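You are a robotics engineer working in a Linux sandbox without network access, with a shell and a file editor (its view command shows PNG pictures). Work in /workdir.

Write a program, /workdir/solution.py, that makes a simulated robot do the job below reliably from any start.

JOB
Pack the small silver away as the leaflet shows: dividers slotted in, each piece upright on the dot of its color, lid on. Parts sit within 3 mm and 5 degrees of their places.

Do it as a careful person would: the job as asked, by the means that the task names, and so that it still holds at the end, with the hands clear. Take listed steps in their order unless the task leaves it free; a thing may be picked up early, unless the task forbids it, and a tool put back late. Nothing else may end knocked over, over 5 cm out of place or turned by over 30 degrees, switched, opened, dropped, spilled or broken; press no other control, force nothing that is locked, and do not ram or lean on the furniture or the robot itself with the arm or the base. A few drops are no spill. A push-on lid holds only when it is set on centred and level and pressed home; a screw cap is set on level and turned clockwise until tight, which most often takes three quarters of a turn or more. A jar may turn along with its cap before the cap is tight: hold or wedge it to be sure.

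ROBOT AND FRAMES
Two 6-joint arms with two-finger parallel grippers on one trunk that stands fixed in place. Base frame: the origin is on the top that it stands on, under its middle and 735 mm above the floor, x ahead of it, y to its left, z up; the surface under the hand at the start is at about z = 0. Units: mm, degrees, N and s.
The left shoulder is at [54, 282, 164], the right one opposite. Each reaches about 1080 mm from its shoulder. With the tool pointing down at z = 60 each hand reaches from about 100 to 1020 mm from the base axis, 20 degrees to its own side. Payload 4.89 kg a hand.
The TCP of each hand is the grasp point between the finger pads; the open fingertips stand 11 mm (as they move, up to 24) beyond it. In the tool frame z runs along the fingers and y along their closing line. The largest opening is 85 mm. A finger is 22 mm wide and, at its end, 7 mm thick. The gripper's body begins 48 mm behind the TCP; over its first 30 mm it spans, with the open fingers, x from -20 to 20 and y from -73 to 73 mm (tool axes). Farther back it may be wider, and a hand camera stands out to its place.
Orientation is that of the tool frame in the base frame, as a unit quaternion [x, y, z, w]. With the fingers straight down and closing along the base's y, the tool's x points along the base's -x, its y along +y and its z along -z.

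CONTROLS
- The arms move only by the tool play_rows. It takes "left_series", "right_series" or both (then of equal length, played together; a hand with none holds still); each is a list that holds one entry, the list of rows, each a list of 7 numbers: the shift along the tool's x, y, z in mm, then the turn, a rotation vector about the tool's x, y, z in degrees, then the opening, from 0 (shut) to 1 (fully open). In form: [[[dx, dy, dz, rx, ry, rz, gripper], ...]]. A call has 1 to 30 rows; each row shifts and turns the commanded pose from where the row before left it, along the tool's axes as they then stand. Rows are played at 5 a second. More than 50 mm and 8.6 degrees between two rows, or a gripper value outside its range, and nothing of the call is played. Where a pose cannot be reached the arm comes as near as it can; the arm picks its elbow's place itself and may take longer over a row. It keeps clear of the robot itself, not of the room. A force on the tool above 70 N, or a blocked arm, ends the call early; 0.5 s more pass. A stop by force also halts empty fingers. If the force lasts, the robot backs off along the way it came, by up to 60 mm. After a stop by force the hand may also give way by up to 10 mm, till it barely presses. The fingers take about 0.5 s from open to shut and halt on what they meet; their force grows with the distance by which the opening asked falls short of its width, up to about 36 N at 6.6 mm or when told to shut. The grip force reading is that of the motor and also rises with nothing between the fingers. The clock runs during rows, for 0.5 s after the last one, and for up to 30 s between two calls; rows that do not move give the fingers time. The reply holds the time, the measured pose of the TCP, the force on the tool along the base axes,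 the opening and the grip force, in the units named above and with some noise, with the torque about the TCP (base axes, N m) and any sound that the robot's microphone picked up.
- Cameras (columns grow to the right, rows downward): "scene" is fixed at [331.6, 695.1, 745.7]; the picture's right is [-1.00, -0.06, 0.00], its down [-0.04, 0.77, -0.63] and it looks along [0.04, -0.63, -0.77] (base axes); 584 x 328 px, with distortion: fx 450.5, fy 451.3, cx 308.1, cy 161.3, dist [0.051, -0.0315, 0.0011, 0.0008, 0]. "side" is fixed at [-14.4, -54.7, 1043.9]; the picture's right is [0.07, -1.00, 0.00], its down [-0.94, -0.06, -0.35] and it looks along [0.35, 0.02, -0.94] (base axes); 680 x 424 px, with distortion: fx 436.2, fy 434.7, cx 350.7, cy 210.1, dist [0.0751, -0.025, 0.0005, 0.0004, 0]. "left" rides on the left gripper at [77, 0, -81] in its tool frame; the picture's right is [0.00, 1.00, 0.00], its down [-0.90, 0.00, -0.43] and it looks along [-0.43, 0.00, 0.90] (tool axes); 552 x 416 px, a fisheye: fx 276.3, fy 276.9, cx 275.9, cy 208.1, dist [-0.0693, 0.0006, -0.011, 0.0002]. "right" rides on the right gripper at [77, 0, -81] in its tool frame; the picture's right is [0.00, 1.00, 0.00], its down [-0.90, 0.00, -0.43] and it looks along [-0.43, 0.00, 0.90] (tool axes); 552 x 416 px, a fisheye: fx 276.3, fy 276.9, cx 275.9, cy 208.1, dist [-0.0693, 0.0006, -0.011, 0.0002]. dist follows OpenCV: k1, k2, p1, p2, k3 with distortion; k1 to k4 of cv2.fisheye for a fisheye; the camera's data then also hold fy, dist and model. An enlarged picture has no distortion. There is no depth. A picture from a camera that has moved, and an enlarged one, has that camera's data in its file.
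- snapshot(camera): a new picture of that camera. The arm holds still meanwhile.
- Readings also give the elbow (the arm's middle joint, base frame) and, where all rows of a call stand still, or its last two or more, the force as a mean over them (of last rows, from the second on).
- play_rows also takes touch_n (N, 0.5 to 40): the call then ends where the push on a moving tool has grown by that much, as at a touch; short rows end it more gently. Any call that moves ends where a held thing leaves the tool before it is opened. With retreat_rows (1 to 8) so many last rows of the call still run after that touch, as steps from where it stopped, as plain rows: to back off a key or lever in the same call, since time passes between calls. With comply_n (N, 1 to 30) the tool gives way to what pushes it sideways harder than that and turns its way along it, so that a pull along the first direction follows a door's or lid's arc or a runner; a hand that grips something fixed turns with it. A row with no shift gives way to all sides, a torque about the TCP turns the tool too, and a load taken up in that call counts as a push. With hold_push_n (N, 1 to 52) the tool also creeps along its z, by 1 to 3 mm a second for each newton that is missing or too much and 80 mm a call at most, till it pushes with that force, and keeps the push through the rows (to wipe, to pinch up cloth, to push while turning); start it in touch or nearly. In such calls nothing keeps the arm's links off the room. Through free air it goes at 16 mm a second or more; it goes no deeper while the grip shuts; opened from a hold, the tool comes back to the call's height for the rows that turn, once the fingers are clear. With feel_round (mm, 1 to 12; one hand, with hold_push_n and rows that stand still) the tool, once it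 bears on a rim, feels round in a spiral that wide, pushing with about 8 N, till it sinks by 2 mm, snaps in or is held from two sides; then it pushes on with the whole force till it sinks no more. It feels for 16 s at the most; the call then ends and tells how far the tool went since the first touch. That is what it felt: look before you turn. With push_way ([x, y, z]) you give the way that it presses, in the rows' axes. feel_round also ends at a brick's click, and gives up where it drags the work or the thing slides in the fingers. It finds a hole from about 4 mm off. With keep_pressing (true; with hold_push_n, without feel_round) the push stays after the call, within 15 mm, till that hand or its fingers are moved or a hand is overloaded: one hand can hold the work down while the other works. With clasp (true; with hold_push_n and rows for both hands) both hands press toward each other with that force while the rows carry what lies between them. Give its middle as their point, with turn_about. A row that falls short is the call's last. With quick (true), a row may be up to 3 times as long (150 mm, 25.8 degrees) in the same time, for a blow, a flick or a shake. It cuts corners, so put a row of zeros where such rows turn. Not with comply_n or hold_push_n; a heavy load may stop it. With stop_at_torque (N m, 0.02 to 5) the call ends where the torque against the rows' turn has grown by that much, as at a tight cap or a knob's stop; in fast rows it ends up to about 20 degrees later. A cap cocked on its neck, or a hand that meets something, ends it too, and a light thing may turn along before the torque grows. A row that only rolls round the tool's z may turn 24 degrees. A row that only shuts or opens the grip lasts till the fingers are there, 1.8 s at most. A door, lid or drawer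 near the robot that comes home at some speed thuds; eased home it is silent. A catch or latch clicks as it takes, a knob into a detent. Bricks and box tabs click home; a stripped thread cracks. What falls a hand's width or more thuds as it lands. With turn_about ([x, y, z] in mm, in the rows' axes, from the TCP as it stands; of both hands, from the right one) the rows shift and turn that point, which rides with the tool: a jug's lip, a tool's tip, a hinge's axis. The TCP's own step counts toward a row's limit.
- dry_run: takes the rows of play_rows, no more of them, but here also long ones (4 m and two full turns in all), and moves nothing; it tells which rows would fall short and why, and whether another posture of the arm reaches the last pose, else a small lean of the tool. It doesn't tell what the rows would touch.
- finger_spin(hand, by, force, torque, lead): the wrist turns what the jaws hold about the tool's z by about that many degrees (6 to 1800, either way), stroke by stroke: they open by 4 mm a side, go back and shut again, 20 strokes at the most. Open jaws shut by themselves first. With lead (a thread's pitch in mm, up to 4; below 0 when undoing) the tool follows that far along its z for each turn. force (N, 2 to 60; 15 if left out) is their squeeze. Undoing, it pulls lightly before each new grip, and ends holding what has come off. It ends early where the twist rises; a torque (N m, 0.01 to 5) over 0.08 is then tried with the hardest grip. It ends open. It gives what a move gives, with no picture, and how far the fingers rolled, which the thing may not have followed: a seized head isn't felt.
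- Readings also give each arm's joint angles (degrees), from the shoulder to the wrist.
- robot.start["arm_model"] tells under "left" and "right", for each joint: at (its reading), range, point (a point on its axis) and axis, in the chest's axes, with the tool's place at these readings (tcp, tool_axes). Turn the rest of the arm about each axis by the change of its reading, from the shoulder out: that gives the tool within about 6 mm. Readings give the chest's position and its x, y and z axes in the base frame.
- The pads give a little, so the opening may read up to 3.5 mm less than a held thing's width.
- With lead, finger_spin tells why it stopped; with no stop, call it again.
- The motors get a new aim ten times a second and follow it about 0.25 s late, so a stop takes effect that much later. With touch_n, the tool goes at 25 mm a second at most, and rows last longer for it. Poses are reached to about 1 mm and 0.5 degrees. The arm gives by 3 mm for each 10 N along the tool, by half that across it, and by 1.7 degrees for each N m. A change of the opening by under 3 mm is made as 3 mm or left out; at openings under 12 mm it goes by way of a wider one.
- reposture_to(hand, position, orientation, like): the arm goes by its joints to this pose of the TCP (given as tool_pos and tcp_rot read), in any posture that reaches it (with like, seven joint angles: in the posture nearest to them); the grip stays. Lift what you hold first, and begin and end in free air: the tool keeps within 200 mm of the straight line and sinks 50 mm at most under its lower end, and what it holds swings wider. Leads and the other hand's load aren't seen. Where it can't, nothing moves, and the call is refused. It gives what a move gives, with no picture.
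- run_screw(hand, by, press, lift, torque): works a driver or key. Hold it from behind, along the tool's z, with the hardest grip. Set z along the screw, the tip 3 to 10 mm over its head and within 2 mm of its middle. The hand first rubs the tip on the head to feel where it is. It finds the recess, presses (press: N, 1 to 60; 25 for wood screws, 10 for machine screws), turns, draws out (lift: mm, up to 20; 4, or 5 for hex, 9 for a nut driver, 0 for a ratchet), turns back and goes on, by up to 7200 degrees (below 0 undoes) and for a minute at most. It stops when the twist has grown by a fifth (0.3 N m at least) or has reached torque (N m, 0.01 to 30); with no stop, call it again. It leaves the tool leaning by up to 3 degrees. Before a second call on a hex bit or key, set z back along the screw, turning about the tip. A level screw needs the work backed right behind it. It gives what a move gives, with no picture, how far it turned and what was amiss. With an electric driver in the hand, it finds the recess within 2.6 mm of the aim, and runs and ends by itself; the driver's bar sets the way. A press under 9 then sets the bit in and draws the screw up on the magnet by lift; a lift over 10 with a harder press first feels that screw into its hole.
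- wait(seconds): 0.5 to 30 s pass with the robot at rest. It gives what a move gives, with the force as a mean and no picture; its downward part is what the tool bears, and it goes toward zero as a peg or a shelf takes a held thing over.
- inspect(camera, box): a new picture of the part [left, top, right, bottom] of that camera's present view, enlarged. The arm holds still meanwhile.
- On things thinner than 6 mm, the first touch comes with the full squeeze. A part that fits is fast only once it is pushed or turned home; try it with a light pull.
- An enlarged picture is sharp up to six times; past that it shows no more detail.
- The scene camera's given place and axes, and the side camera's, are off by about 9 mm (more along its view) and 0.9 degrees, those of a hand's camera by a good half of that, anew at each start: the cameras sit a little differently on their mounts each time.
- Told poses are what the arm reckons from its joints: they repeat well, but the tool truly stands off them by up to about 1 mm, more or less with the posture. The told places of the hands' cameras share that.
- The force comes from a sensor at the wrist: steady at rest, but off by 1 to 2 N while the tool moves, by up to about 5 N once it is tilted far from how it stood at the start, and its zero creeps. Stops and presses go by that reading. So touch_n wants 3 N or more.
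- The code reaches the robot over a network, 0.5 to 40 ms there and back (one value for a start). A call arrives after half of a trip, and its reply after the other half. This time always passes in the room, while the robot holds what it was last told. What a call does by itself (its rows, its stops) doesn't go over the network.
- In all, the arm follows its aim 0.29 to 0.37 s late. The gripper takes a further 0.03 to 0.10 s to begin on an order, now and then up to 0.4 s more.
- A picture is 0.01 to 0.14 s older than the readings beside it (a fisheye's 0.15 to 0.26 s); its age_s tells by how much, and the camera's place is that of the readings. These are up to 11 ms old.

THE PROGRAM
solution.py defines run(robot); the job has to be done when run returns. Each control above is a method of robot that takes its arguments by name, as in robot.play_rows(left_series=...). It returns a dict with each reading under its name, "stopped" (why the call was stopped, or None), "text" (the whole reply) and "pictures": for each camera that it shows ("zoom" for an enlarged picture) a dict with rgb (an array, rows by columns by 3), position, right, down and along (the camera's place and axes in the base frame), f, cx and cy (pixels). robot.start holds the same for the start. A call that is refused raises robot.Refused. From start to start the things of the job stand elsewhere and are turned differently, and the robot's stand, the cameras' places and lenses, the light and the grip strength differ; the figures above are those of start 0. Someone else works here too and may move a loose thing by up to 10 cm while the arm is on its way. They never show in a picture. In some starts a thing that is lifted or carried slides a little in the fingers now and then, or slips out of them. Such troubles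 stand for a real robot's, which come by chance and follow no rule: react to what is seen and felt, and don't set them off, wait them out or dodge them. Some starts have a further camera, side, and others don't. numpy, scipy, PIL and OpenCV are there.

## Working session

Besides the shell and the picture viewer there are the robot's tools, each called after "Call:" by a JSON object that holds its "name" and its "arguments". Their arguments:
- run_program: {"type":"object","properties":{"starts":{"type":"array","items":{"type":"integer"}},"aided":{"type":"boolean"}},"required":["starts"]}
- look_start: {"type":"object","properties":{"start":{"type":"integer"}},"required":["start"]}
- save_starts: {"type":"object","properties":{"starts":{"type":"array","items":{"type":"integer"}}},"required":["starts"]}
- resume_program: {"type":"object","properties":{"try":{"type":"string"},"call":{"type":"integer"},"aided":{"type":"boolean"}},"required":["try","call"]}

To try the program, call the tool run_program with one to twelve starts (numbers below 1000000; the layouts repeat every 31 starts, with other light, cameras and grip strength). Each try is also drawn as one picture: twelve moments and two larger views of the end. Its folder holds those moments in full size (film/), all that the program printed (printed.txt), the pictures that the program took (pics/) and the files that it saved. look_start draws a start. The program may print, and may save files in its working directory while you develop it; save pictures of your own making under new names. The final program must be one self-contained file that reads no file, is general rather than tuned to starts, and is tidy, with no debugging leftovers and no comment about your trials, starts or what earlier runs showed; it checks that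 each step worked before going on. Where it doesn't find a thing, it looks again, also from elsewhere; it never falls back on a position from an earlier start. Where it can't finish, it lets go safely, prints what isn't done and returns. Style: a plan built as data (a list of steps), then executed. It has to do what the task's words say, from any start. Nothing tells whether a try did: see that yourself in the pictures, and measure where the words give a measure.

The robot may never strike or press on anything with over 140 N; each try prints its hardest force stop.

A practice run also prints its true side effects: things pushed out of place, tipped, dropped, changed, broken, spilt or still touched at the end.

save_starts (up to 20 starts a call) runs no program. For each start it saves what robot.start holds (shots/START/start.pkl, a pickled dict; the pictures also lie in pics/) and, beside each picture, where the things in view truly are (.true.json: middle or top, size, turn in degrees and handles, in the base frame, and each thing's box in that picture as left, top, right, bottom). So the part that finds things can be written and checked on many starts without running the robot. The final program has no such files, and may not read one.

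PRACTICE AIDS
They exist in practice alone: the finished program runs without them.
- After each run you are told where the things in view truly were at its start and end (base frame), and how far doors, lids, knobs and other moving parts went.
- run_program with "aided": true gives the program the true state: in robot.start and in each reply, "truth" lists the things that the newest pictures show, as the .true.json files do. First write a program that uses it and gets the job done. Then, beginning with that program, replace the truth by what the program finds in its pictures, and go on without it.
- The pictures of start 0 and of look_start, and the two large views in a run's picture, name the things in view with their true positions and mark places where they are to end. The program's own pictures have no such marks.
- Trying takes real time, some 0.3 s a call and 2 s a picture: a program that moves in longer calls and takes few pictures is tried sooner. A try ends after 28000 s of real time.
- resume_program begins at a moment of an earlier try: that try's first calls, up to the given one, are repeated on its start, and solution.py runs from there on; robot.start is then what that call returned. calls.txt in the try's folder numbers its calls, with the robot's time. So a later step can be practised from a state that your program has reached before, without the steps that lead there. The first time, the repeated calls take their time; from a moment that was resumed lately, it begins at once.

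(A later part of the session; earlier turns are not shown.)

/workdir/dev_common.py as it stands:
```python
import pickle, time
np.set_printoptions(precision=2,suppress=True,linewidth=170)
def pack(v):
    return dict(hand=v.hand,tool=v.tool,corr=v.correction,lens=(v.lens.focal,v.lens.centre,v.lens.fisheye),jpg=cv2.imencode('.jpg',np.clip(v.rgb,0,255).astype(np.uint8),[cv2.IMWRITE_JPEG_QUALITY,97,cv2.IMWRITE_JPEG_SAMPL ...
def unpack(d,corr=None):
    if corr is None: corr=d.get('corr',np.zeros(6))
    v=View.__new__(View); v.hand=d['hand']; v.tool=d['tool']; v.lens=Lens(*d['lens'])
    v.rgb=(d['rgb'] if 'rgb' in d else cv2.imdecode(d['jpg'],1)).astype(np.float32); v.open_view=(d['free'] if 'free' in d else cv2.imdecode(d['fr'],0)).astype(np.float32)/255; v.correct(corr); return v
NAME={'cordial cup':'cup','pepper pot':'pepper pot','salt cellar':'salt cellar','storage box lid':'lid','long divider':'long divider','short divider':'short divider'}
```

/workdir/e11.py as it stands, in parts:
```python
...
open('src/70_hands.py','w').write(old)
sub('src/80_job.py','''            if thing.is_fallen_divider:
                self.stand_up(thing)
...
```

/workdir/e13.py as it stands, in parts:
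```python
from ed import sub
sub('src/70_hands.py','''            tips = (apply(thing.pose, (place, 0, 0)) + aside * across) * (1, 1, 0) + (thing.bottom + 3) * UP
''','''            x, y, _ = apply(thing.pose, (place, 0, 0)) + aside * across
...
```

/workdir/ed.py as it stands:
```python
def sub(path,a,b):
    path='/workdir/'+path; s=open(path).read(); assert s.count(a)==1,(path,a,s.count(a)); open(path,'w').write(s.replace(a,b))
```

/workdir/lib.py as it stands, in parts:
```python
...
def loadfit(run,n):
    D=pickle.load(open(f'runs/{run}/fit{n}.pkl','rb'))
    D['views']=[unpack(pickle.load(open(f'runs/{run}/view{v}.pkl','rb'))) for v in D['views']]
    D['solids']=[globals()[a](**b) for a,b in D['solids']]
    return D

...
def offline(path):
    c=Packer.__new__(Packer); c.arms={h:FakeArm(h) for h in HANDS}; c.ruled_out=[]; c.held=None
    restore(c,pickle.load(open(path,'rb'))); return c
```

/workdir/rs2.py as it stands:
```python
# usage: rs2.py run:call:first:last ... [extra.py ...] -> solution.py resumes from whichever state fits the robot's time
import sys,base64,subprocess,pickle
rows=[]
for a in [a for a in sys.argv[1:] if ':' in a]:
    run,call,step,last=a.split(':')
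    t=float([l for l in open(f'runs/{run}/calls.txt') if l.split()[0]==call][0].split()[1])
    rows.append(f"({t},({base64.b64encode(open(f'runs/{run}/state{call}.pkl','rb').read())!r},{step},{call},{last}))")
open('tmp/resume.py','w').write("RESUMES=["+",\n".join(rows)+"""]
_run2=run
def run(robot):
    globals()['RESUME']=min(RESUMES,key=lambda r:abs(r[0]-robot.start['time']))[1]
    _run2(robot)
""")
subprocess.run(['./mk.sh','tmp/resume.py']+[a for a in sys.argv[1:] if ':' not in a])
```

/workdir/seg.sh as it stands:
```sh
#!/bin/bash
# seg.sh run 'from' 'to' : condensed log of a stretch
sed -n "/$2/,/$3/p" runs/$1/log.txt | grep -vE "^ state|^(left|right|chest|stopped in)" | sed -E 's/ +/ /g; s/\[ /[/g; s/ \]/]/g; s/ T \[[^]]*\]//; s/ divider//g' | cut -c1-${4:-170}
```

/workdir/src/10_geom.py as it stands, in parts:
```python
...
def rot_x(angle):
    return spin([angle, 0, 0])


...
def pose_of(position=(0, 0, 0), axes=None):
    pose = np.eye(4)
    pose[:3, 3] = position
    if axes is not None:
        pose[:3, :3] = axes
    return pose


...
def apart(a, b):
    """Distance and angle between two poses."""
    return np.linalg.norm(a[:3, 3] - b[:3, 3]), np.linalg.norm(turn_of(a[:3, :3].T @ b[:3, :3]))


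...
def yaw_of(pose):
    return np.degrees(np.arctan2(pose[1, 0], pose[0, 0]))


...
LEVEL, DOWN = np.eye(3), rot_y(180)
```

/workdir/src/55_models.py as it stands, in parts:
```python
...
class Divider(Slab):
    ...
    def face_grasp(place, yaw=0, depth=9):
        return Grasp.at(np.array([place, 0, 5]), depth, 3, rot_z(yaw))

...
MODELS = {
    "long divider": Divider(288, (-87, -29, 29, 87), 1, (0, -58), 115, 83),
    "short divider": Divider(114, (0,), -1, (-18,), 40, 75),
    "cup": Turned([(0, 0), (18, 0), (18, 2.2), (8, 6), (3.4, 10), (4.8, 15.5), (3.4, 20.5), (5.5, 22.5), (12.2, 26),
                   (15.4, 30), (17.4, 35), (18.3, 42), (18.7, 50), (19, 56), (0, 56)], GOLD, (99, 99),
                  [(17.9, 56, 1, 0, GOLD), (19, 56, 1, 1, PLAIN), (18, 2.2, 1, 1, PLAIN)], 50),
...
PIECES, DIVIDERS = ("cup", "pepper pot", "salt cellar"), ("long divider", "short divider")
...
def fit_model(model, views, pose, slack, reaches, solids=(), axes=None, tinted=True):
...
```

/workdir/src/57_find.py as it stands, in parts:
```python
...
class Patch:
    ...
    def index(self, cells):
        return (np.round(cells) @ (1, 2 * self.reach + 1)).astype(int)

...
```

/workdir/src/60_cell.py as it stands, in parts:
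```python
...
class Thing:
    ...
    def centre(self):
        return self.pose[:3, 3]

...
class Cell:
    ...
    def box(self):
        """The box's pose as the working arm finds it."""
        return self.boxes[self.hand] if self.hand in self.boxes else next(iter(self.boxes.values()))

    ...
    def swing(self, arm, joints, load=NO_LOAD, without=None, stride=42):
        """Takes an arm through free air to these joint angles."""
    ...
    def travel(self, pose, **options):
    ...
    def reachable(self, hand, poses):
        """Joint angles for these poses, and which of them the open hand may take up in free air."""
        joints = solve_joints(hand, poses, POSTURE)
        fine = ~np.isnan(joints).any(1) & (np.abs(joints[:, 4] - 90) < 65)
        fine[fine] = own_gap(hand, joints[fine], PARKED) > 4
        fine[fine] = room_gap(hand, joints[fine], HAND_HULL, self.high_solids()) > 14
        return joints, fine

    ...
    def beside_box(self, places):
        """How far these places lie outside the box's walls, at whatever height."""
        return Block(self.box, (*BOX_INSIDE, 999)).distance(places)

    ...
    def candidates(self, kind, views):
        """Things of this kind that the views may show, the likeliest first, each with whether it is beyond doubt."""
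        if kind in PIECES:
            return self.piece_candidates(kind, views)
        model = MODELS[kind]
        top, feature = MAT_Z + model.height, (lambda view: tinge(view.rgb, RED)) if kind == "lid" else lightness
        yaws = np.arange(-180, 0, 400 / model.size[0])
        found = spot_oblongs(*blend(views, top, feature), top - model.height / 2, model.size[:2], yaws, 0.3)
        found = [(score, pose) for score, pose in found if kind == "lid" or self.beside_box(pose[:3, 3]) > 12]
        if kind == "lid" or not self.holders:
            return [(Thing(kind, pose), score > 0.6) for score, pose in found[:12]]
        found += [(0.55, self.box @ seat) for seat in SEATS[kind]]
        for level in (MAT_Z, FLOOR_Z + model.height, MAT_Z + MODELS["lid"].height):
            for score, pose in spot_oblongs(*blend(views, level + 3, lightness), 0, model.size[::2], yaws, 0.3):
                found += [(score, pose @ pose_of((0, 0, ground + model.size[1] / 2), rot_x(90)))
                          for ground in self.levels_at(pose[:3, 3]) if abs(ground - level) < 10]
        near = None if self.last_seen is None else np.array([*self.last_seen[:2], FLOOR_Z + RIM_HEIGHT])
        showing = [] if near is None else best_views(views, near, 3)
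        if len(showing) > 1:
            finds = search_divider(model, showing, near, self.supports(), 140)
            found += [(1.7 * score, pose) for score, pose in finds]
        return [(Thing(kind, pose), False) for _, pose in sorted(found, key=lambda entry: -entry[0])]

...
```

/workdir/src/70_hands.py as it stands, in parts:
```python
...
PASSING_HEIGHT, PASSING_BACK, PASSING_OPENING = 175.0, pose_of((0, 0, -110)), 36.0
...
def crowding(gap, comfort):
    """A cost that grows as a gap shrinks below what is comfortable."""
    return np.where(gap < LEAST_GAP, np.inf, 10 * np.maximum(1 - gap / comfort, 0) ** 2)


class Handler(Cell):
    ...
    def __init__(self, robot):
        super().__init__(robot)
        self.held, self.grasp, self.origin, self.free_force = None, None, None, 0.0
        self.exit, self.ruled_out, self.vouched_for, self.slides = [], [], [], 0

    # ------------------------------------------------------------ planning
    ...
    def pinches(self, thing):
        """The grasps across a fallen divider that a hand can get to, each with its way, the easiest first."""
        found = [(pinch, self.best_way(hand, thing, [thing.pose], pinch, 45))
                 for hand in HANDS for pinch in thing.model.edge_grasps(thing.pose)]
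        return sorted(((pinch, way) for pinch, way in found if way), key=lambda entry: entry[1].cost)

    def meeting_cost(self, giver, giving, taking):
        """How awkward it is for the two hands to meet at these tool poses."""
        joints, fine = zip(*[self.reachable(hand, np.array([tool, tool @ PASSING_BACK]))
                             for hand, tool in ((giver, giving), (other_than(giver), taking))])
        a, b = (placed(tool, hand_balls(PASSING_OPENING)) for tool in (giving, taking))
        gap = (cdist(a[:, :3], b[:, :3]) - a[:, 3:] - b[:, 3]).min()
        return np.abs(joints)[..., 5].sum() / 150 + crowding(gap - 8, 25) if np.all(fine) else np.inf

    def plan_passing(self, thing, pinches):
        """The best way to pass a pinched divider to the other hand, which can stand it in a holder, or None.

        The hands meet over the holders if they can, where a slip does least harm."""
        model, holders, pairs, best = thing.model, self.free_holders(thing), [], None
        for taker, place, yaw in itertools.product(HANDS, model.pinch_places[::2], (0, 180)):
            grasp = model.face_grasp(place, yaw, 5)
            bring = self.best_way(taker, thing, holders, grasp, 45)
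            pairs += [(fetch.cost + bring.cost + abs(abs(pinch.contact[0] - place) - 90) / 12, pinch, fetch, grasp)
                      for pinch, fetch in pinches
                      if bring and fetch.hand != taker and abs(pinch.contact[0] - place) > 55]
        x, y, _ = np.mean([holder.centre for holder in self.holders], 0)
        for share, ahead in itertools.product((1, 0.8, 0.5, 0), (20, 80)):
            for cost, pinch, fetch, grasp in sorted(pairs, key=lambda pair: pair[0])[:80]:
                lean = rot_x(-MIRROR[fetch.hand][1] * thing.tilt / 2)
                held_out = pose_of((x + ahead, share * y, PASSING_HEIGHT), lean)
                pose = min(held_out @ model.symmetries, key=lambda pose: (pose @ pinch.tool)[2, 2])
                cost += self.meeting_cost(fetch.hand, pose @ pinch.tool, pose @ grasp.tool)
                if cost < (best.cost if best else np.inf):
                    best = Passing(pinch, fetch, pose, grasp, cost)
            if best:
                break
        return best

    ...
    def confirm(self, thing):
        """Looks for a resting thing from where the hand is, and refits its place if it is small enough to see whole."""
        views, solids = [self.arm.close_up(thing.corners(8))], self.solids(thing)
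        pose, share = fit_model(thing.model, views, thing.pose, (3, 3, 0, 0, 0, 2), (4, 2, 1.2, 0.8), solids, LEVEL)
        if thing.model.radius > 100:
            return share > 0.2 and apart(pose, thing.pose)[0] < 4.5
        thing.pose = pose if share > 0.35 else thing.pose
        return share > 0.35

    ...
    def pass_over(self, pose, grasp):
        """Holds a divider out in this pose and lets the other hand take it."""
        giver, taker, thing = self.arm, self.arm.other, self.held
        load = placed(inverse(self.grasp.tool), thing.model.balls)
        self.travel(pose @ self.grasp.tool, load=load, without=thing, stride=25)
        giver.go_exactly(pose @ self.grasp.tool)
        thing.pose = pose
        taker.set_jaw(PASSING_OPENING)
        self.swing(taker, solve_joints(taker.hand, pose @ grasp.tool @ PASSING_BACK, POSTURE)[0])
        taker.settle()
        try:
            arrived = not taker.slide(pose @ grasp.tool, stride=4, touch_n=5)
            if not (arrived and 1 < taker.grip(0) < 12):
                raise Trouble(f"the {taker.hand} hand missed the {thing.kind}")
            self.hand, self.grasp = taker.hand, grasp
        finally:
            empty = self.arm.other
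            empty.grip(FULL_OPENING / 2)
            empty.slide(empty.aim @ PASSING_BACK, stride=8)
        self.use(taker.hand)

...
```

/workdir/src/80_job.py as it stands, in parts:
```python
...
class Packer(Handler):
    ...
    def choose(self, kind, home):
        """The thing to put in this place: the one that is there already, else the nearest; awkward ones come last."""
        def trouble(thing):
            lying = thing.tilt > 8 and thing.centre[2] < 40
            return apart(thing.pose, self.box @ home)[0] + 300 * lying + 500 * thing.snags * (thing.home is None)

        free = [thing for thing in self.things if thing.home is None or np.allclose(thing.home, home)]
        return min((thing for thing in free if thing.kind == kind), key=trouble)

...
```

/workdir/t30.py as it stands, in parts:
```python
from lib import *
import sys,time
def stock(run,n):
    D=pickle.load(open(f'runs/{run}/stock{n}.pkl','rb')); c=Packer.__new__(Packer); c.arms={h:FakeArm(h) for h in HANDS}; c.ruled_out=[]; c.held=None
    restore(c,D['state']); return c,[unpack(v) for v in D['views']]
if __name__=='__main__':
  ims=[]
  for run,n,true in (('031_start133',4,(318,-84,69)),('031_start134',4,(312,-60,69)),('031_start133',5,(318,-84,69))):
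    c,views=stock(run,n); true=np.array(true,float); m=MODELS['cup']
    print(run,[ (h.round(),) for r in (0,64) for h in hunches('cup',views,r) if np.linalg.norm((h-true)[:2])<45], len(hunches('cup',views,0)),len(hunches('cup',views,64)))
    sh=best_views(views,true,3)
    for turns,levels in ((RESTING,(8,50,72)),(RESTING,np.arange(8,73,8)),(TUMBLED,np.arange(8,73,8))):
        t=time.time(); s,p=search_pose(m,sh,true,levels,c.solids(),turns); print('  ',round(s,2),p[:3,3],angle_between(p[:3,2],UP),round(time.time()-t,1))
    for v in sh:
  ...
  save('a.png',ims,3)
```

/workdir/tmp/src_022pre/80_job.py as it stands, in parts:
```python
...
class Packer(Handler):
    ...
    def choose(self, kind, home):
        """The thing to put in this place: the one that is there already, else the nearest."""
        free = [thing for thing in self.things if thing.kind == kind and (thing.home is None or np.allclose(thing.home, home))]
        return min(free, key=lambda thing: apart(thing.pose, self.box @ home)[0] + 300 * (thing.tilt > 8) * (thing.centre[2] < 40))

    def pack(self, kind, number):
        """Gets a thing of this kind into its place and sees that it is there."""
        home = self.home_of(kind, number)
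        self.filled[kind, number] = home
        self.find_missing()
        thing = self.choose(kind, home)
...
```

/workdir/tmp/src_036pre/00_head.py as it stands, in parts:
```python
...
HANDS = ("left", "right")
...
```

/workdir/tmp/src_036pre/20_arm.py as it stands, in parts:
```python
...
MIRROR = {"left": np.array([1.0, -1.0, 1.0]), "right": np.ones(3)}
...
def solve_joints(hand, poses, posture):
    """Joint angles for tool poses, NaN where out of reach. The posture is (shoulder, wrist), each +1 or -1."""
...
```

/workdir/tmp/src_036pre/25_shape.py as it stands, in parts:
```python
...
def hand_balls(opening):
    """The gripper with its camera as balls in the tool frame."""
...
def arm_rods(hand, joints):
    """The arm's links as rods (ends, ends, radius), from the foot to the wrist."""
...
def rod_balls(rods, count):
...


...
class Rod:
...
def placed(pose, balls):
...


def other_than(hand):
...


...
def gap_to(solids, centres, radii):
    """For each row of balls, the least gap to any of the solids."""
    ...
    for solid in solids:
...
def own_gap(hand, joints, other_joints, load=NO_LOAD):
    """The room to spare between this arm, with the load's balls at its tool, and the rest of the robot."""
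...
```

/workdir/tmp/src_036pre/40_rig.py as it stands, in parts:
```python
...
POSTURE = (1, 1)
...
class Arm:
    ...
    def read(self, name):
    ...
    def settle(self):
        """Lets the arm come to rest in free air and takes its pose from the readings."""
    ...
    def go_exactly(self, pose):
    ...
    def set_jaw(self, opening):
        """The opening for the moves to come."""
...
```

```bash
cd /workdir && ./seg.sh 043_start145 "== pack short divider 2" "== take" 160 | grep -v "find_box\|fit_box\|slab lid" | head -100
```

```text
== pack short 2 of 4 c276 452s
 fit22 c283 slab short sh=0.98 at=[390.1 317.1 23.] mv=0.2/0.3 t=0.0 y=-179.7 err=[0.1 0.1 0.] tt=0
 next_move c283 0.1s short [390.12 317.05 23.] tilt 0 -> right cost 7.8/4.6 slant 0 legs 2 goals 1 [235.2 18.33 35.28]
 fit23 c287 confirm short sh=0.99 at=[390. 317.1 23.] mv=0.2/0.3 t=0.0 y=180.0 err=[-0. 0.1 0.] tt=0
 fit24 c297 confirm short sh=0.93 at=[390. 316.9 23.] mv=0.2/0.0 t=0.0 y=-180.0 err=[-0. -0.1 0.] tt=0
 pick c299 17.7s opening 2.9 F [0.3 0.2 -0.5]
!! pack short 2 of 4: INJECTED drop at [235. 18. 129.] lid False box True
 stock2 c332 3 Counter({'short': 1})
 search c332 9s reach 140 
 candidates c332 12.4s short [234.97 -39.97 34.88]0? [234.95 18.03 34.88]0? [234.93 76.03 34.88]0? [234.92 134.03 34.88]0? [176. -34. 51.5]90? [238. -84. 51.5]9
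 fit26 c338 measure_divider short sh=0.07 at=[235. 16.7 35.] mv=1.3/0.2 t=0.2 y=0.0 err=[-0. 56.7 -0.] tt=0
 fit27 c338 slab short sh=0.13 at=[237.5 16.3 23.6] mv=11.7/4.8 t=4.3 y=2.1 err=[2.5 56.3 -11.4] tt=0
 search c338 3s reach 40 
 fit28 c344 measure_divider short sh=0.07 at=[235. 16.9 35.4] mv=1.2/0.4 t=0.4 y=0.0 err=[-0. 56.9 0.4] tt=0
 fit29 c344 slab short sh=0.13 at=[238.4 19.8 31.4] mv=5.2/18.4 t=18.3 y=0.5 err=[-25.6 -42.2 -31.6] tt=4
 search c344 5s reach 40 0.25 [264. 62. 63.] y180 p4 r0
 fit30 c350 measure_divider short sh=0.11 at=[234.9 77.2 36.1] mv=1.7/0.7 t=0.7 y=0.0 err=[-29.1 15.2 -26.9] tt=4
 fit31 c350 slab short sh=0.34 at=[236.1 81.9 38.8] mv=7.2/8.8 t=8.8 y=1.3 err=[-27.9 19.9 -24.2] tt=4
 search c350 2s reach 40 0.33 [264. 62. 63.] y-179 p2 r0
 fit32 c350 measure_divider short sh=0.90 at=[263.8 61.9 63.3] mv=0.8/2.3 t=3.9 y=179.9 err=[-0.2 -0.1 0.3] tt=4
 fit33 c356 slab short sh=0.69 at=[263.7 62.2 63.2] mv=0.3/0.1 t=3.9 y=179.8 err=[-0.3 0.2 0.2] tt=4
 search c356 2s reach 40 0.38 [264. 62. 63.] y180 p4 r0
 next_move c356 0.0s short [263.75 62.23 63.16] tilt 4 -> left cost 3.7/0.1 slant 0 legs 2 goals 1 [234.95 18.03 34.88]
 fit34 c360 confirm short sh=0.57 at=[263.9 62. 63.2] mv=0.2/0.1 t=3.9 y=179.9 err=[-0.1 0. 0.2] tt=4
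 fit35 c370 confirm short sh=0.29 at=[263.9 63.1 63.2] mv=1.1/2.1 t=3.9 y=177.8 err=[-0.1 1.1 0.2] tt=4
!! pack short 2 of 4: the short is not between the fingers
 fit37 c393 slab short sh=1.00 at=[240.2 376.9 23.] mv=0.4/0.0 t=0.0 y=-180.0 err=[0.2 -0.1 0.] tt=0
 next_move c393 0.0s short [240.16 376.89 23.] tilt 0 -> None
 fit38 c400 confirm short sh=0.99 at=[239.8 377.1 23.] mv=0.5/0.0 t=0.0 y=-180.0 err=[-0.2 0.1 0.] tt=0
 fit39 c410 confirm short sh=1.00 at=[240.2 377. 23.] mv=0.4/0.0 t=0.0 y=-180.0 err=[0.2 0. 0.] tt=0
 pick c412 28.0s opening 2.9 F [0.4 0.2 -0.3]
 call 425 {'touch_n': 5} pos [240.2, 377.4, 47.4] F [0.4, 0.3, 0.9] touch []
 lower c425 15.9s short -0.1 goal [240.3 377.29 23.] -179.97
 call 426 {'hold_push_n': 14} pos [240.3, 377.8, 47.4] F [-0.7, -3.6, 14.0] []
 press_home c426 3.2s short -0.1
 put_back c428 24.8s done
 stand_up c428 53.2s done
 fit40 c435 slab short sh=0.97 at=[240.2 377.6 23.] mv=0.3/0.1 t=0.0 y=-179.8 err=[0.2 0.6 -0.] tt=0
 next_move c435 0.0s short [240.18 377.55 23.] tilt 0 -> None
 fit41 c439 confirm short sh=0.99 at=[240. 377.5 23.] mv=0.2/0.0 t=0.0 y=-179.9 err=[0. 0.5 -0.] tt=0
 fit42 c449 confirm short sh=0.98 at=[240. 377.3 23.] mv=0.2/0.0 t=0.0 y=-179.8 err=[-0. 0.3 -0.] tt=0
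 pick c451 14.2s opening 2.9 F [0.6 0.2 -0.5]
 call 464 {'touch_n': 5} pos [241.1, 377.3, 47.2] F [0.4, 0.4, 1.1] touch []
 lower c464 14.0s short -0.2 goal [240.3 377.29 23.] -179.97
 call 465 {'hold_push_n': 14} pos [241.2, 377.7, 47.1] F [-0.6, -2.3, 13.9] []
 press_home c465 3.5s short -0.3
 put_back c467 23.2s done
 stand_up c467 37.7s done
 fit43 c474 slab short sh=0.98 at=[241.2 377.3 23.] mv=0.9/0.2 t=0.0 y=-179.8 err=[0.2 0.3 0.] tt=0
 next_move c474 0.0s short [241.17 377.29 23.] tilt 0 -> None
 fit44 c478 confirm short sh=0.99 at=[240.8 377. 23.] mv=0.4/0.0 t=0.0 y=-179.8 err=[-0.2 -0. 0.] tt=0
 fit45 c488 confirm short sh=1.00 at=[241.2 377.1 23.] mv=0.4/0.0 t=0.0 y=-179.8 err=[0.2 0.1 0.] tt=0
 pick c490 15.9s opening 2.9 F [0.6 -0.5 -0.3]
 call 503 {'touch_n': 5} pos [239.9, 377.3, 47.3] F [1.0, -0.1, 0.8] touch []
 lower c503 13.9s short 0.1 goal [240.3 377.29 23.] -179.97
 call 504 {'hold_push_n': 14} pos [240.0, 377.7, 47.2] F [-0.2, -2.2, 14.0] []
 press_home c504 2.9s short 0.0
 put_back c506 22.8s done
 stand_up c506 39.0s done
 fit46 c513 slab short sh=0.93 at=[240.5 377. 23.] mv=0.3/0.1 t=0.0 y=-179.9 err=[0.5 0. 0.] tt=0
 next_move c513 0.1s short [240.5 377.01 23.] tilt 0 -> None
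 fit47 c517 confirm short sh=0.99 at=[240.3 376.9 23.] mv=0.2/0.0 t=0.0 y=-179.9 err=[0.3 -0.1 0.] tt=0
 fit48 c527 confirm short sh=0.96 at=[240.2 377.1 23.] mv=0.2/0.0 t=0.0 y=-179.9 err=[0.2 0.1 0.] tt=0
 pick c529 16.7s opening 2.9 F [0.6 0. -0.5]
 call 542 {'touch_n': 5} pos [240.0, 377.5, 47.6] F [0.8, -0.3, 0.6] touch []
 lower c542 14.6s short -0.3 goal [240.3 377.29 23.] -179.97
 call 543 {'hold_push_n': 14} pos [240.1, 377.9, 47.5] F [-0.7, -3.9, 13.9] []
 press_home c543 2.7s short -0.4
 put_back c545 23.8s done
 stand_up c545 41.0s done
 fit49 c552 slab short sh=0.97 at=[240.8 377.9 23.] mv=0.8/0.1 t=0.0 y=-179.9 err=[-0.2 0.9 0.] tt=0
 next_move c552 0.0s short [240.77 377.94 23.] tilt 0 -> None
 fit50 c556 confirm short sh=0.99 at=[240.9 377.4 23.] mv=0.6/0.0 t=0.0 y=-179.9 err=[-0.1 0.4 0.] tt=0
 fit51 c566 confirm short sh=1.00 at=[241. 377.5 23.] mv=0.2/0.0 t=0.0 y=-179.9 err=[-0. 0.5 0.] tt=0
 pick c568 14.2s opening 2.9 F [0.5 -0.1 -0.4]
 call 581 {'touch_n': 5} pos [240.6, 377.6, 48.7] F [0.9, -0.3, 1.5] touch []
 lower c581 13.4s short 0.1 goal [240.3 377.29 23.] -179.97
 call 582 {'hold_push_n': 14} pos [240.6, 377.8, 48.5] F [-0.4, -3.8, 12.4] []
 press_home c582 2.8s short -0.1
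 put_back c584 22.3s done
 stand_up c584 36.8s done
 fit52 c592 slab short sh=0.96 at=[241.3 377.7 23.] mv=1.1/0.1 t=0.0 y=180.0 err=[0.3 -0.3 0.] tt=0
 next_move c592 0.0s short [241.27 377.72 23.] tilt 0 -> None
 fit53 c597 confirm short sh=0.97 at=[240.9 377.7 23.] mv=0.4/0.0 t=0.0 y=180.0 err=[-0.1 -0.3 0.] tt=0
 fit54 c607 confirm short sh=0.95 at=[240.6 377.4 23.] mv=0.4/0.0 t=0.0 y=180.0 err=[-0.4 -0.6 0.] tt=0
 pick c609 16.5s opening 2.9 F [0.7 0.4 -0.1]
 call 622 {'touch_n': 5} pos [239.9, 377.3, 47.5] F [0.9, -0.3, 0.5] touch []
 lower c622 13.2s short 0.0 goal [240.3 377.29 23.] -179.97
 call 623 {'hold_push_n': 14} pos [240.0, 377.8, 47.4] F [-0.3, -3.4, 13.7] []
 press_home c623 2.4s short -0.1
 put_back c625 21.4s done
 stand_up c625 38.2s done
 fit55 c633 slab short sh=0.96 at=[240.1 377.7 23.] mv=0.4/0.2 t=0.0 y=-179.8 err=[0.1 -0.3 -0.] tt=0
 next_move c633 0.0s short [240.14 377.66 23.] tilt 0 -> None
 fit56 c638 confirm short sh=1.00 at=[239.8 377.6 23.] mv=0.3/0.3 t=0.0 y=179.9 err=[-0.2 -0.4 -0.] tt=0
 fit57 c648 confirm short sh=1.00 at=[240. 377.6 23.] mv=0.2/0.0 t=0.0 y=179.9 err=[-0. -0.4 -0.] tt=0
 pick c650 15.2s opening 2.9 F [0.6 0.1 0.2]
 call 663 {'touch_n': 5} pos [239.4, 377.3, 46.9] F [0.2, -0.1, 1.2] touch []
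 lower c663 14.6s short -0.4 goal [240.3 377.29 23.] -179.97
 call 664 {'hold_push_n': 14} pos [239.5, 377.8, 46.9] F [-0.8, -3.1, 12.5] []
```

```bash
cd /workdir && grep -h "plan_passing" runs/0[23]*/log.txt runs/04*/log.txt | sed -E 's/ +/ /g; s/c[0-9]+ //' | cut -c1-110 | awk '{k=$7" "$NF" "$(NF-1); if(!(k in s)){s[k]=1; print}}' | head -30; grep -n '^ state' runs/043_start143/log.txt | sed -n 4,8p; cat > t46.py <<'EOF'
from lib import *
for run,n in (('043_start145',35),('043_start145',34),('040_start138',6),('040_start138',5),('043_start143',50)):
    D=loadfit(run,n); m=MODELS[D['kind']]
    for tinted in (True,False):
        p,sh=fit_model(m,D['views'],D['pose'],(3,3,0,0,0,2),(4,2,1.2,0.8),D['solids'],LEVEL,tinted); print(run,n,tinted,round(sh,2),p[:3,3]-D['truth']['centre'],yaw_of(p))
EOF
python3 t46.py
```

```text
 plan_passing 0.6s right pinch [16 0 0] w 30.0 cost 1.8 take [-45 0 5]
 plan_passing 4.3s tilt 104 pinches 60 right pinch -8 w 29.8 cost 1.0/1.6 take 82
 plan_passing 0.7s tilt 121 pinches 15 right pinch -15 w 27.3 cost 1.4/9.5 take 45
 plan_passing 2.7s tilt 89 pinches 10 right pinch 124 w 30.0 cost 3.2/4.1 take 33
 plan_passing 3.0s tilt 114 pinches 58 right pinch -33 w 28.7 cost 1.2/2.4 take 50
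 plan_passing 0.7s tilt 119 pinches 15 left pinch 15 w 27.7 cost 1.2/9.2 take -45
 plan_passing 2.0s tilt 122 pinches 48 left pinch -8 w 27.0 cost 1.2/1.9 take 82
 plan_passing 3.3s tilt 180 pinches 64 NO PLAN
 plan_passing 0.7s tilt 85 pinches 20 left pinch -15 w 30.1 cost 1.4/9.4 take 45
 plan_passing 0.9s tilt 85 pinches 20 right pinch 22 w 30.1 cost 1.4/8.6 take -45
 plan_passing 2.1s tilt 93 pinches 68 left pinch 0 w 30.1 cost 0.9/3.1 take 82 at [334.33 229.06 175. ]
 plan_passing 0.6s tilt 90 pinches 10 right pinch -15 w 30.0 cost 3.3/12.0 take 45 at [334.33 229.06 175. ]
91: state415
108: state474
115: state502
142: state594
163: state671
043_start145 35 True 0.31 [-0.09  1.15  0.16] 177.73634441218437
043_start145 35 False 0.75 [-0.11 -0.08  0.16] 179.85230764003578
043_start145 34 True 0.56 [-0.09  0.04  0.16] 179.90623300209785
043_start145 34 False 0.67 [-0.1   0.06  0.16] 179.90215895975462
040_start138 6 True 0.5 [-0.12  0.39 -0.36] 109.92971891482016
040_start138 6 False 0.86 [-0.12  0.38 -0.36] 109.93869216722871
040_start138 5 True 0.7 [-0.08  0.51 -0.36] 109.9473344018509
040_start138 5 False 0.83 [-0.1   0.49 -0.36] 109.94634870959143
043_start143 50 True 0.64 [-2.17  0.68  2.15] 1.8008449575671868
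043_start143 50 False 0.64 [-2.33  0.68  2.15] 1.8144417332149891
```

```bash
cd /workdir && cat > t47.py <<'EOF'
from lib import *
c=offline('runs/043_start143/state594.pkl')
th=[t for t in c.things if t.is_fallen_divider][0]
pin=c.pinches(th)
m=th.model
for y in (329,263,229,164,0):
  for ahead in (335,395):
    out=[]
    for giver in HANDS:
      for px,gx in ((-45,15),(45,-15),(-15,45)):
        best=[]
        for pinch,way in pin:
            if way.hand!=giver or abs(pinch.contact[0]-px)>1: continue
            for yaw in (0,180):
                grasp=m.face_grasp(gx,yaw,5)
                held=pose_of((ahead,y,PASSING_HEIGHT),rot_x(-MIRROR[giver][1]*th.tilt/2))
                pose=min(held@m.symmetries,key=lambda p:(p@pinch.tool)[2,2])
                cost=c.meeting_cost(giver,pose@pinch.tool,pose@grasp.tool)
                if cost<np.inf:
                    taker=other_than(giver)
                    jg=solve_joints(giver,np.array([pose@pinch.tool,pose@pinch.tool@PASSING_BACK]),POSTURE); jt=solve_joints(taker,np.array([pose@grasp.tool@PASSING_BACK,pose@grasp.tool]),POSTURE)
                    a=own_gap(taker,jt,jg[0]); b=own_gap(giver,jg,jt[1])
                    rods=[Rod(p[0],q[0],r) for p,q,r in arm_rods(giver,jg[:1])]
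                    g=min(gap_to(rods,*rod_balls(arm_rods(taker,jt)[2:],6)))
                    best.append((round(cost,1),*a.round(),*b.round(),round(g)))
        if best: out.append((giver,px,[float(v) for v in min(best)]))
    print(y,ahead,out)
EOF
python3 t47.py; grep -m1 'dry 576' runs/043_start143/log.txt; sed -n 1,61p src/20_arm.py | head -5
```

```text
329 335 [('left', -45, [1.5, 54.0, -13.0, -16.0, 53.0, 149.0]), ('left', 45, [2.4, 49.0, -22.0, -18.0, 47.0, 168.0]), ('left', -15, [1.5, 54.0, -13.0, -16.0, 21.0, 123.0]), ('right', -45, [1.6, 13.0, -13.0, -16.0, 39.0, 89.0]), ('right', 45, [2.4, 49.0, -22.0, -18.0, 47.0, 162.0]), ('right', -15, [1.5, 45.0, -13.0, -16.0, 55.0, 118.0])]
329 395 [('left', -45, [1.3, 54.0, -13.0, -16.0, 55.0, 200.0]), ('left', 45, [2.3, 49.0, -22.0, -18.0, 47.0, 219.0]), ('left', -15, [1.4, 54.0, -13.0, -16.0, 55.0, 175.0]), ('right', -45, [1.4, 54.0, -13.0, -16.0, 55.0, 146.0]), ('right', 45, [2.2, 49.0, -22.0, -18.0, 47.0, 216.0]), ('right', -15, [1.4, 54.0, -13.0, -16.0, 55.0, 174.0])]
263 335 [('left', -45, [1.3, 54.0, -13.0, -16.0, 55.0, 203.0]), ('left', 45, [2.2, 49.0, -22.0, -18.0, 47.0, 220.0]), ('left', -15, [1.4, 54.0, -13.0, -16.0, 55.0, 181.0]), ('right', -45, [1.4, 52.0, -13.0, -16.0, 55.0, 144.0]), ('right', 45, [2.2, 49.0, -22.0, -18.0, 47.0, 212.0]), ('right', -15, [1.3, 54.0, -13.0, -16.0, 55.0, 171.0])]
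263 395 [('left', -45, [1.2, 54.0, -13.0, -16.0, 55.0, 215.0]), ('left', 45, [2.1, 49.0, -22.0, -18.0, 47.0, 222.0]), ('left', -15, [1.2, 54.0, -13.0, -16.0, 55.0, 213.0]), ('right', -45, [1.3, 54.0, -13.0, -16.0, 55.0, 197.0]), ('right', 45, [2.0, 49.0, -22.0, -18.0, 47.0, 222.0]), ('right', -15, [1.2, 54.0, -13.0, -16.0, 55.0, 212.0])]
229 335 [('left', -45, [1.2, 54.0, -13.0, -16.0, 55.0, 217.0]), ('left', 45, [2.1, 49.0, -22.0, -18.0, 47.0, 222.0]), ('left', -15, [1.2, 54.0, -13.0, -16.0, 55.0, 214.0]), ('right', -45, [1.3, 54.0, -13.0, -16.0, 55.0, 177.0]), ('right', 45, [2.1, 49.0, -22.0, -18.0, 47.0, 222.0]), ('right', -15, [1.2, 54.0, -13.0, -16.0, 55.0, 203.0])]
229 395 [('left', -45, [1.1, 54.0, -13.0, -16.0, 55.0, 221.0]), ('left', 45, [1.9, 49.0, -22.0, -18.0, 47.0, 222.0]), ('left', -15, [1.1, 54.0, -13.0, -16.0, 55.0, 219.0]), ('right', -45, [1.1, 54.0, -13.0, -16.0, 55.0, 216.0]), ('right', 45, [1.9, 49.0, -22.0, -18.0, 47.0, 222.0]), ('right', -15, [1.1, 54.0, -13.0, -16.0, 55.0, 219.0])]
164 335 [('left', -45, [0.9, 54.0, -13.0, -16.0, 55.0, 227.0]), ('left', 45, [1.8, 49.0, -22.0, -18.0, 47.0, 222.0]), ('left', -15, [1.0, 54.0, -13.0, -16.0, 55.0, 227.0]), ('right', -45, [1.0, 54.0, -13.0, -16.0, 55.0, 227.0]), ('right', 45, [1.8, 49.0, -22.0, -18.0, 47.0, 222.0]), ('right', -15, [1.0, 54.0, -13.0, -16.0, 55.0, 227.0])]
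164 395 [('left', -45, [0.8, 54.0, -13.0, -16.0, 55.0, 227.0]), ('left', 45, [1.7, 49.0, -22.0, -18.0, 47.0, 222.0]), ('left', -15, [0.9, 54.0, -13.0, -16.0, 55.0, 227.0]), ('right', -45, [0.9, 54.0, -13.0, -16.0, 55.0, 227.0]), ('right', 45, [1.7, 49.0, -22.0, -18.0, 47.0, 222.0]), ('right', -15, [0.8, 54.0, -13.0, -16.0, 55.0, 227.0])]
0 335 [('left', -45, [0.4, 54.0, -13.0, -16.0, 55.0, 227.0]), ('left', 45, [1.3, 49.0, -22.0, -18.0, 47.0, 222.0]), ('left', -15, [0.5, 54.0, -13.0, -16.0, 55.0, 227.0]), ('right', -45, [0.6, 54.0, -13.0, -16.0, 55.0, 227.0]), ('right', 45, [1.3, 49.0, -22.0, -18.0, 47.0, 222.0]), ('right', -15, [0.5, 54.0, -13.0, -16.0, 55.0, 227.0])]
0 395 [('left', -45, [0.3, 54.0, -13.0, -16.0, 55.0, 227.0]), ('left', 45, [1.2, 49.0, -22.0, -18.0, 47.0, 222.0]), ('left', -15, [0.4, 54.0, -13.0, -16.0, 55.0, 227.0]), ('right', -45, [0.5, 54.0, -13.0, -16.0, 55.0, 227.0]), ('right', 45, [1.3, 49.0, -22.0, -18.0, 47.0, 222.0]), ('right', -15, [0.4, 54.0, -13.0, -16.0, 55.0, 227.0])]
   dry 576 left hand would fall short: row 20, 21, 22, 23 (row 20: the arm would meet the other arm; short by 21.0 mm and 4.0 degrees; no clear posture reaches the last pose from here; it does with the tool turned by [-30.0, 0.0, 0.0] degrees about the base axes)
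# ---------------------------------------------------------------- the arms

ARM_FOOT = {"left": np.array([60.0, 420.0, 0.0]), "right": np.array([60.0, -420.0, 0.0])}
MIRROR = {"left": np.array([1.0, -1.0, 1.0]), "right": np.ones(3)}
SHOULDER_Z, UPPER_ARM, FOREARM, WRIST_ASIDE, WRIST_LINK, TOOL_LENGTH = 164, 425, 392, 134, 100, 242
```

```bash
cd /workdir && cat > e14.py <<'EOF'
from ed import sub
sub('src/70_hands.py','''        joints, fine = zip(*[self.reachable(hand, np.array([tool, tool @ PASSING_BACK]))
                             for hand, tool in ((giver, giving), (other_than(giver), taking))])
        a, b = (placed(tool, hand_balls(PASSING_OPENING)) for tool in (giving, taking))
        gap = (cdist(a[:, :3], b[:, :3]) - a[:, 3:] - b[:, 3]).min()
        return np.abs(joints)[..., 5].sum() / 150 + crowding(gap - 8, 25) if np.all(fine) else np.inf
''','''        hands = (giver, other_than(giver))
        joints, fine = zip(*[self.reachable(hand, np.array([tool, tool @ PASSING_BACK]))
                             for hand, tool in zip(hands, (giving, taking))])
        if not np.all(fine):
            return np.inf
        a, b = (placed(tool, hand_balls(PASSING_OPENING)) for tool in (giving, taking))
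        gap = (cdist(a[:, :3], b[:, :3]) - a[:, 3:] - b[:, 3]).min()
        arms_gap = min(own_gap(hand, own[1:], other[0])[0] for hand, own, other in zip(hands, joints, joints[::-1]))
        return np.abs(joints)[..., 5].sum() / 150 + crowding(gap - 8, 25) + crowding(arms_gap - 30, 15)
''')
sub('src/70_hands.py','''        for share, ahead in itertools.product((1, 0.8, 0.5, 0), (20, 80)):
            for cost, pinch, fetch, grasp in sorted(pairs, key=lambda pair: pair[0])[:80]:
                lean = rot_x(-MIRROR[fetch.hand][1] * thing.tilt / 2)
                held_out = pose_of((x + ahead, share * y, PASSING_HEIGHT), lean)
''','''        spots = [(x + ahead, share * y, PASSING_HEIGHT) for share in (1, 0.8, 0.5, 0) for ahead in (20, 80)]
        for spot in [spot for spot in spots if spot not in self.bad_spots] or spots:
            for cost, pinch, fetch, grasp in sorted(pairs, key=lambda pair: pair[0])[:80]:
                held_out = pose_of(spot, rot_x(-MIRROR[fetch.hand][1] * thing.tilt / 2))
''')
sub('src/70_hands.py','''        self.travel(pose @ self.grasp.tool, load=load, without=thing, stride=25)
        giver.go_exactly(pose @ self.grasp.tool)
        thing.pose = pose
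        taker.set_jaw(PASSING_OPENING)
        self.swing(taker, solve_joints(taker.hand, pose @ grasp.tool @ PASSING_BACK, POSTURE)[0])
        taker.settle()
''','''        try:
            self.travel(pose @ self.grasp.tool, load=load, without=thing, stride=25)
            giver.go_exactly(pose @ self.grasp.tool)
            thing.pose = pose
            taker.set_jaw(PASSING_OPENING)
            self.swing(taker, solve_joints(taker.hand, pose @ grasp.tool @ PASSING_BACK, POSTURE)[0])
        except NoWay:
            self.bad_spots.append(tuple(pose[:3, 3]))
            raise
        taker.settle()
''')
sub('src/70_hands.py','''        self.exit, self.ruled_out, self.vouched_for, self.slides = [], [], [], 0
''','''        self.exit, self.ruled_out, self.bad_spots, self.vouched_for, self.slides = [], [], [], [], 0
''')
sub('src/70_hands.py','''        pose, share = fit_model(thing.model, views, thing.pose, (3, 3, 0, 0, 0, 2), (4, 2, 1.2, 0.8), solids, LEVEL)
''','''        stands_out = thing.kind not in DIVIDERS or self.beside_box(thing.centre) > 30
        pose, share = fit_model(thing.model, views, thing.pose, (3, 3, 0, 0, 0, 2), (4, 2, 1.2, 0.8), solids, LEVEL,
                                tinted=stands_out)
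''')
sub('src/80_job.py','''        """The thing to put in this place: the one that is there already, else the nearest; awkward ones come last."""
        def trouble(thing):
            lying = thing.tilt > 8 and thing.centre[2] < 40
            return apart(thing.pose, self.box @ home)[0] + 300 * lying + 500 * thing.snags * (thing.home is None)
''','''        """The thing to put in this place: the nearest. Awkward ones come last, unless they are in or on the box."""
        def trouble(thing):
            distance, awkward = apart(thing.pose, self.box @ home)[0], 300 * (thing.tilt > 8) + 500 * thing.snags
            return distance if self.beside_box(thing.centre) < 25 else distance + 400 + awkward
''')
EOF
grep -n "def choose" -B1 -A9 src/80_job.py
```

```text
55-
56:    def choose(self, kind, home):
57-        """The thing to put in this place: the one that is there already, else the nearest; awkward ones come last."""
58-        def trouble(thing):
59-            lying = thing.tilt > 8 and thing.centre[2] < 40
60-            return apart(thing.pose, self.box @ home)[0] + 300 * lying + 500 * thing.snags * (thing.home is None)
61-
62-        free = [thing for thing in self.things if thing.home is None or np.allclose(thing.home, home)]
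63-        return min((thing for thing in free if thing.kind == kind), key=trouble)
64-
65-    def catch_up(self):
```

```bash
cd /workdir && python3 - <<'EOF'
s=open('e14.py').read()
s=s[:s.index("sub('src/80_job.py'")]
exec(s)
sub('src/80_job.py','''        """The thing to put in this place: the one that is there already, else the nearest; awkward ones come last."""
        def trouble(thing):
            lying = thing.tilt > 8 and thing.centre[2] < 40
            return apart(thing.pose, self.box @ home)[0] + 300 * lying + 500 * thing.snags * (thing.home is None)
''','''        """The thing to put in this place: the one that is there already, else the nearest.

        Awkward ones come last, but a divider that lies on the box comes first, as it is in the way of the others."""
        def trouble(thing):
            distance, lying = apart(thing.pose, self.box @ home)[0], thing.tilt > 8 and thing.centre[2] < 40
            if kind in DIVIDERS and self.beside_box(thing.centre) < 25:
                return distance - 500
            return distance + 300 * lying + 500 * thing.snags * (thing.home is None)
''')
EOF
sed -i 's/c.ruled_out=\[\]; c.held=None/c.ruled_out=[]; c.bad_spots=[]; c.held=None/' lib.py t30.py; cat src/*.py | awk 'length>120'; grep -n -A1 "INJECTED" runs/043_start145/log.txt | cut -c1-100; ./seg.sh 043_start145 "STOP 1271" "== take" 160 | grep -v "find_box\|fit_box\|slab lid" | grep -E "search|plan_|^!!" | head -20;  ./seg.sh 043_start142 "== pack short divider 4" "== take" 160 | grep -v "find_box\|fit_box\|slab lid" | head -50
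```

```text
61:!! pack short divider 2 of 4: INJECTED drop at [235.  18. 129.] lid False box True
62- state303
!! STOP 1271 stopped in row 16 (right hand): the held thing left the tool; the commanded pose is now the measured one
!! pack short 2 of 4: the right arm was stopped in row 16 (right hand): the held thing left the tool; the commanded pose is now the measured one
 search c1298 6s reach 140 0.65 [239. 393. 17.] y0 p0 r65
!! pack short 2 of 4: the short does not stay in its place
== pack short 4 of 4 c717 1231s
 fit54 c724 slab short sh=0.98 at=[391.1 376.1 23.] mv=0.1/0.0 t=0.0 y=179.9 err=[1.1 -0.9 0.] tt=0
 next_move c724 0.1s short [391.09 376.14 23.] tilt 0 -> right cost 7.6/4.6 slant 0 legs 2 goals 1 [235.66 133.6 35.67]
 fit55 c728 confirm short sh=1.00 at=[390.9 376.5 23.] mv=0.5/0.0 t=0.0 y=179.9 err=[0.9 -0.5 0.] tt=0
 fit56 c738 confirm short sh=0.90 at=[390.6 376.5 23.] mv=0.3/0.0 t=0.0 y=180.0 err=[0.6 -0.5 0.] tt=0
 pick c740 15.4s opening 3.0 F [-0.2 -0.3 -0.2]
!! pack short 4 of 4: INJECTED drop at [236. 134. 129.] lid False box True
 stock5 c773 3 Counter({'short': 1})
 search c773 12s reach 140 0.40 [242. 142. 62.] y2 p5 r0 | 0.28 [94. 154. 18.] y0 p2 r5
 candidates c773 15.5s short [176. 82. 51.5]90? [504. -128. 1.5]90? [504. -128. 9.5]90? [242.22 142.38 62.46]5? [174. 60. 51.5]90? [176. 122. 51.5]90? [235.25 -
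 fit58 c779 slab short sh=0.27 at=[173.9 79.5 55.8] mv=5.4/5.5 t=89.0 y=-90.5 err=[-62.1 3.5 20.8] tt=0
 search c779 2s reach 40 0.21 [275. 145. 65.] y1 p-2 r15
 fit59 c785 slab short sh=0.20 at=[177. 84.6 66.6] mv=15.4/14.4 t=103.5 y=-93.2 err=[-59. 8.6 31.6] tt=0
 search c785 5s reach 40 
 fit60 c791 slab short sh=0.77 at=[242.6 142.9 64.9] mv=2.5/9.2 t=3.9 y=0.6 err=[-0.4 -0.1 -0.1] tt=4
 search c791 3s reach 40 0.48 [243. 143. 65.] y1 p-4 r0
 fit61 c797 slab short sh=0.76 at=[243.1 142.9 64.8] mv=0.5/0.1 t=4.0 y=0.6 err=[0.1 -0.1 -0.2] tt=4
 search c797 2s reach 40 0.48 [243. 143. 65.] y1 p-4 r0
 next_move c797 0.0s short [243.1 142.94 64.77] tilt 4 -> left cost 3.3/0.1 slant 0 legs 2 goals 1 [235.35 133.7 35.32]
 fit62 c801 confirm short sh=0.77 at=[243.1 142.8 64.8] mv=0.1/0.0 t=4.0 y=0.5 err=[0.1 -0.2 -0.2] tt=4
 fit63 c811 confirm short sh=0.59 at=[243. 142.9 64.8] mv=0.1/0.1 t=4.0 y=0.6 err=[-0. -0.1 -0.2] tt=4
!! pack short 4 of 4: the short sticks to the box
 fit65 c839 slab short sh=0.77 at=[243.7 142. 65.] mv=0.5/0.5 t=3.9 y=0.8 err=[0.7 -0. 0.] tt=4
 search c839 2s reach 40 0.46 [244. 142. 65.] y1 p-4 r0 | 0.23 [239. 167. 25.] y-1 p-3 r75 | 0.23 [180. 146. 39.] y-89 p15 r15
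 next_move c839 0.0s short [243.71 141.95 65.03] tilt 4 -> left cost 3.5/0.2 slant 0 legs 2 goals 1 [235.35 133.7 35.32]
 fit66 c843 confirm short sh=0.82 at=[243.9 141.9 65.] mv=0.2/0.0 t=3.9 y=0.8 err=[0.9 -0.1 0.] tt=4
 fit67 c853 confirm short sh=0.59 at=[244.1 142.1 65.] mv=0.3/0.0 t=3.9 y=0.8 err=[1.1 0.1 0.] tt=4
 pull_free c856 2.4s free 0.6 now [0.1 -0.5 0.5]
 pick c857 12.4s opening 3.0 F [-0.3 -0.4 -0.1]
 fit68 c861 has_slid False err=[0.7 0.5 0.6] ttilt=0
 fit69 c872 has_slid False err=[1. 0.1 0.9] ttilt=0
 call 879 {'touch_n': 4} pos [218.1, 133.7, 55.9] F [0.0, -0.3, 1.8] touch []
 slot_in c879 16.4s short 0.3 goal [235.35 133.7 35.32] -0.03
 call 885 {'touch_n': 5} pos [203.2, 136.2, 73.9] F [0.2, -0.5, 1.9] touch []
 call 886 {'hold_push_n': 14} pos [203.5, 136.2, 73.4] F [-3.2, -0.2, 13.3] []
 call 891 {'touch_n': 5} pos [267.1, 137.2, 73.9] F [0.2, -0.6, 3.3] touch []
 call 892 {'hold_push_n': 14} pos [267.6, 136.3, 73.3] F [-2.3, 0.6, 13.3] []
 feel_ends c893 15.7s [-1.24 -1.34]
== take the hands away c893 1424s
```

```bash
cd /workdir && sed -i 's/(1.7 \* score, pose)/(2.5 * score, pose)/' src/60_cell.py && cat > tmp/nospare.py <<'EOF'
MODELS['short divider'].spare_grasps=[]
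EOF
python3 rs2.py 035_start139:313:2:3 043_start143:502:4:5 043_start145:303:3:4 tmp/nospare.py
```

```text
(no output)
```

Call:
{"name": "resume_program", "arguments": {"try": "035_start139", "call": 313, "aided": true}}

```text
start 139: the program ran to its end; ended at 794 s after 163 calls; force stops 0; side effects: none; picture: runs/044_start139/film.png
truly, at the start (base frame, mm): long divider middle [315.0, 257.0, 23.0], turned 0.0 degrees; short divider middle [240.0, 317.0, 23.0], turned 0.0 degrees; short divider middle [240.0, 377.0, 23.0], turned 0.0 degrees; short divider middle [390.0, 317.0, 23.0], turned 0.0 degrees; short divider middle [390.0, 377.0, 23.0], turned 0.0 degrees; salt cellar middle [217.0, -244.0, 32.0], turned -40.0 degrees; cordial cup middle [81.0, -92.0, 28.0], turned -168.0 degrees; cordial cup middle [428.0, -327.0, 36.0], turned -135.0 degrees; cordial cup middle [351.0, -158.0, 36.0], turned -90.0 degrees; pepper pot middle [139.0, -225.0, 32.0], turned -9.0 degrees; pepper pot middle [314.0, -344.0, 36.0], turned 71.0 degrees; cordial cup middle [109.0, -285.0, 18.0], turned 79.0 degrees; cordial cup middle [248.0, -312.0, 36.0], turned -141.0 degrees; cordial cup middle [222.0, -143.0, 36.0], turned 11.0 degrees; salt cellar middle [425.0, -178.0, 32.0], turned -135.0 degrees; storage box lid middle [403.0, 47.0, 52.0], turned -90.0 degrees
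truly, at the end (base frame, mm): long divider middle [235.0, 47.0, 35.0], turned -90.0 degrees; short divider middle [235.0, -40.0, 35.0], turned 180.0 degrees; short divider middle [240.0, 377.0, 23.0], turned 0.0 degrees; short divider middle [390.0, 317.0, 23.0], turned 0.0 degrees; short divider middle [390.0, 377.0, 23.0], turned 0.0 degrees; salt cellar middle [217.0, -244.0, 32.0], turned -41.0 degrees; cordial cup middle [81.0, -92.0, 28.0], turned -168.0 degrees; cordial cup middle [428.0, -327.0, 36.0], turned -135.0 degrees; cordial cup middle [351.0, -158.0, 36.0], turned -90.0 degrees; pepper pot middle [139.0, -225.0, 32.0], turned -9.0 degrees; pepper pot middle [314.0, -344.0, 36.0], turned 71.0 degrees; cordial cup middle [109.0, -285.0, 18.0], turned 79.0 degrees; cordial cup middle [248.0, -312.0, 36.0], turned -141.0 degrees; cordial cup middle [222.0, -143.0, 36.0], turned 11.0 degrees; salt cellar middle [425.0, -178.0, 32.0], turned -135.0 degrees; storage box lid middle [403.0, 47.0, 52.0], turned -90.0 degrees
The box is packed and its lid is on.
```

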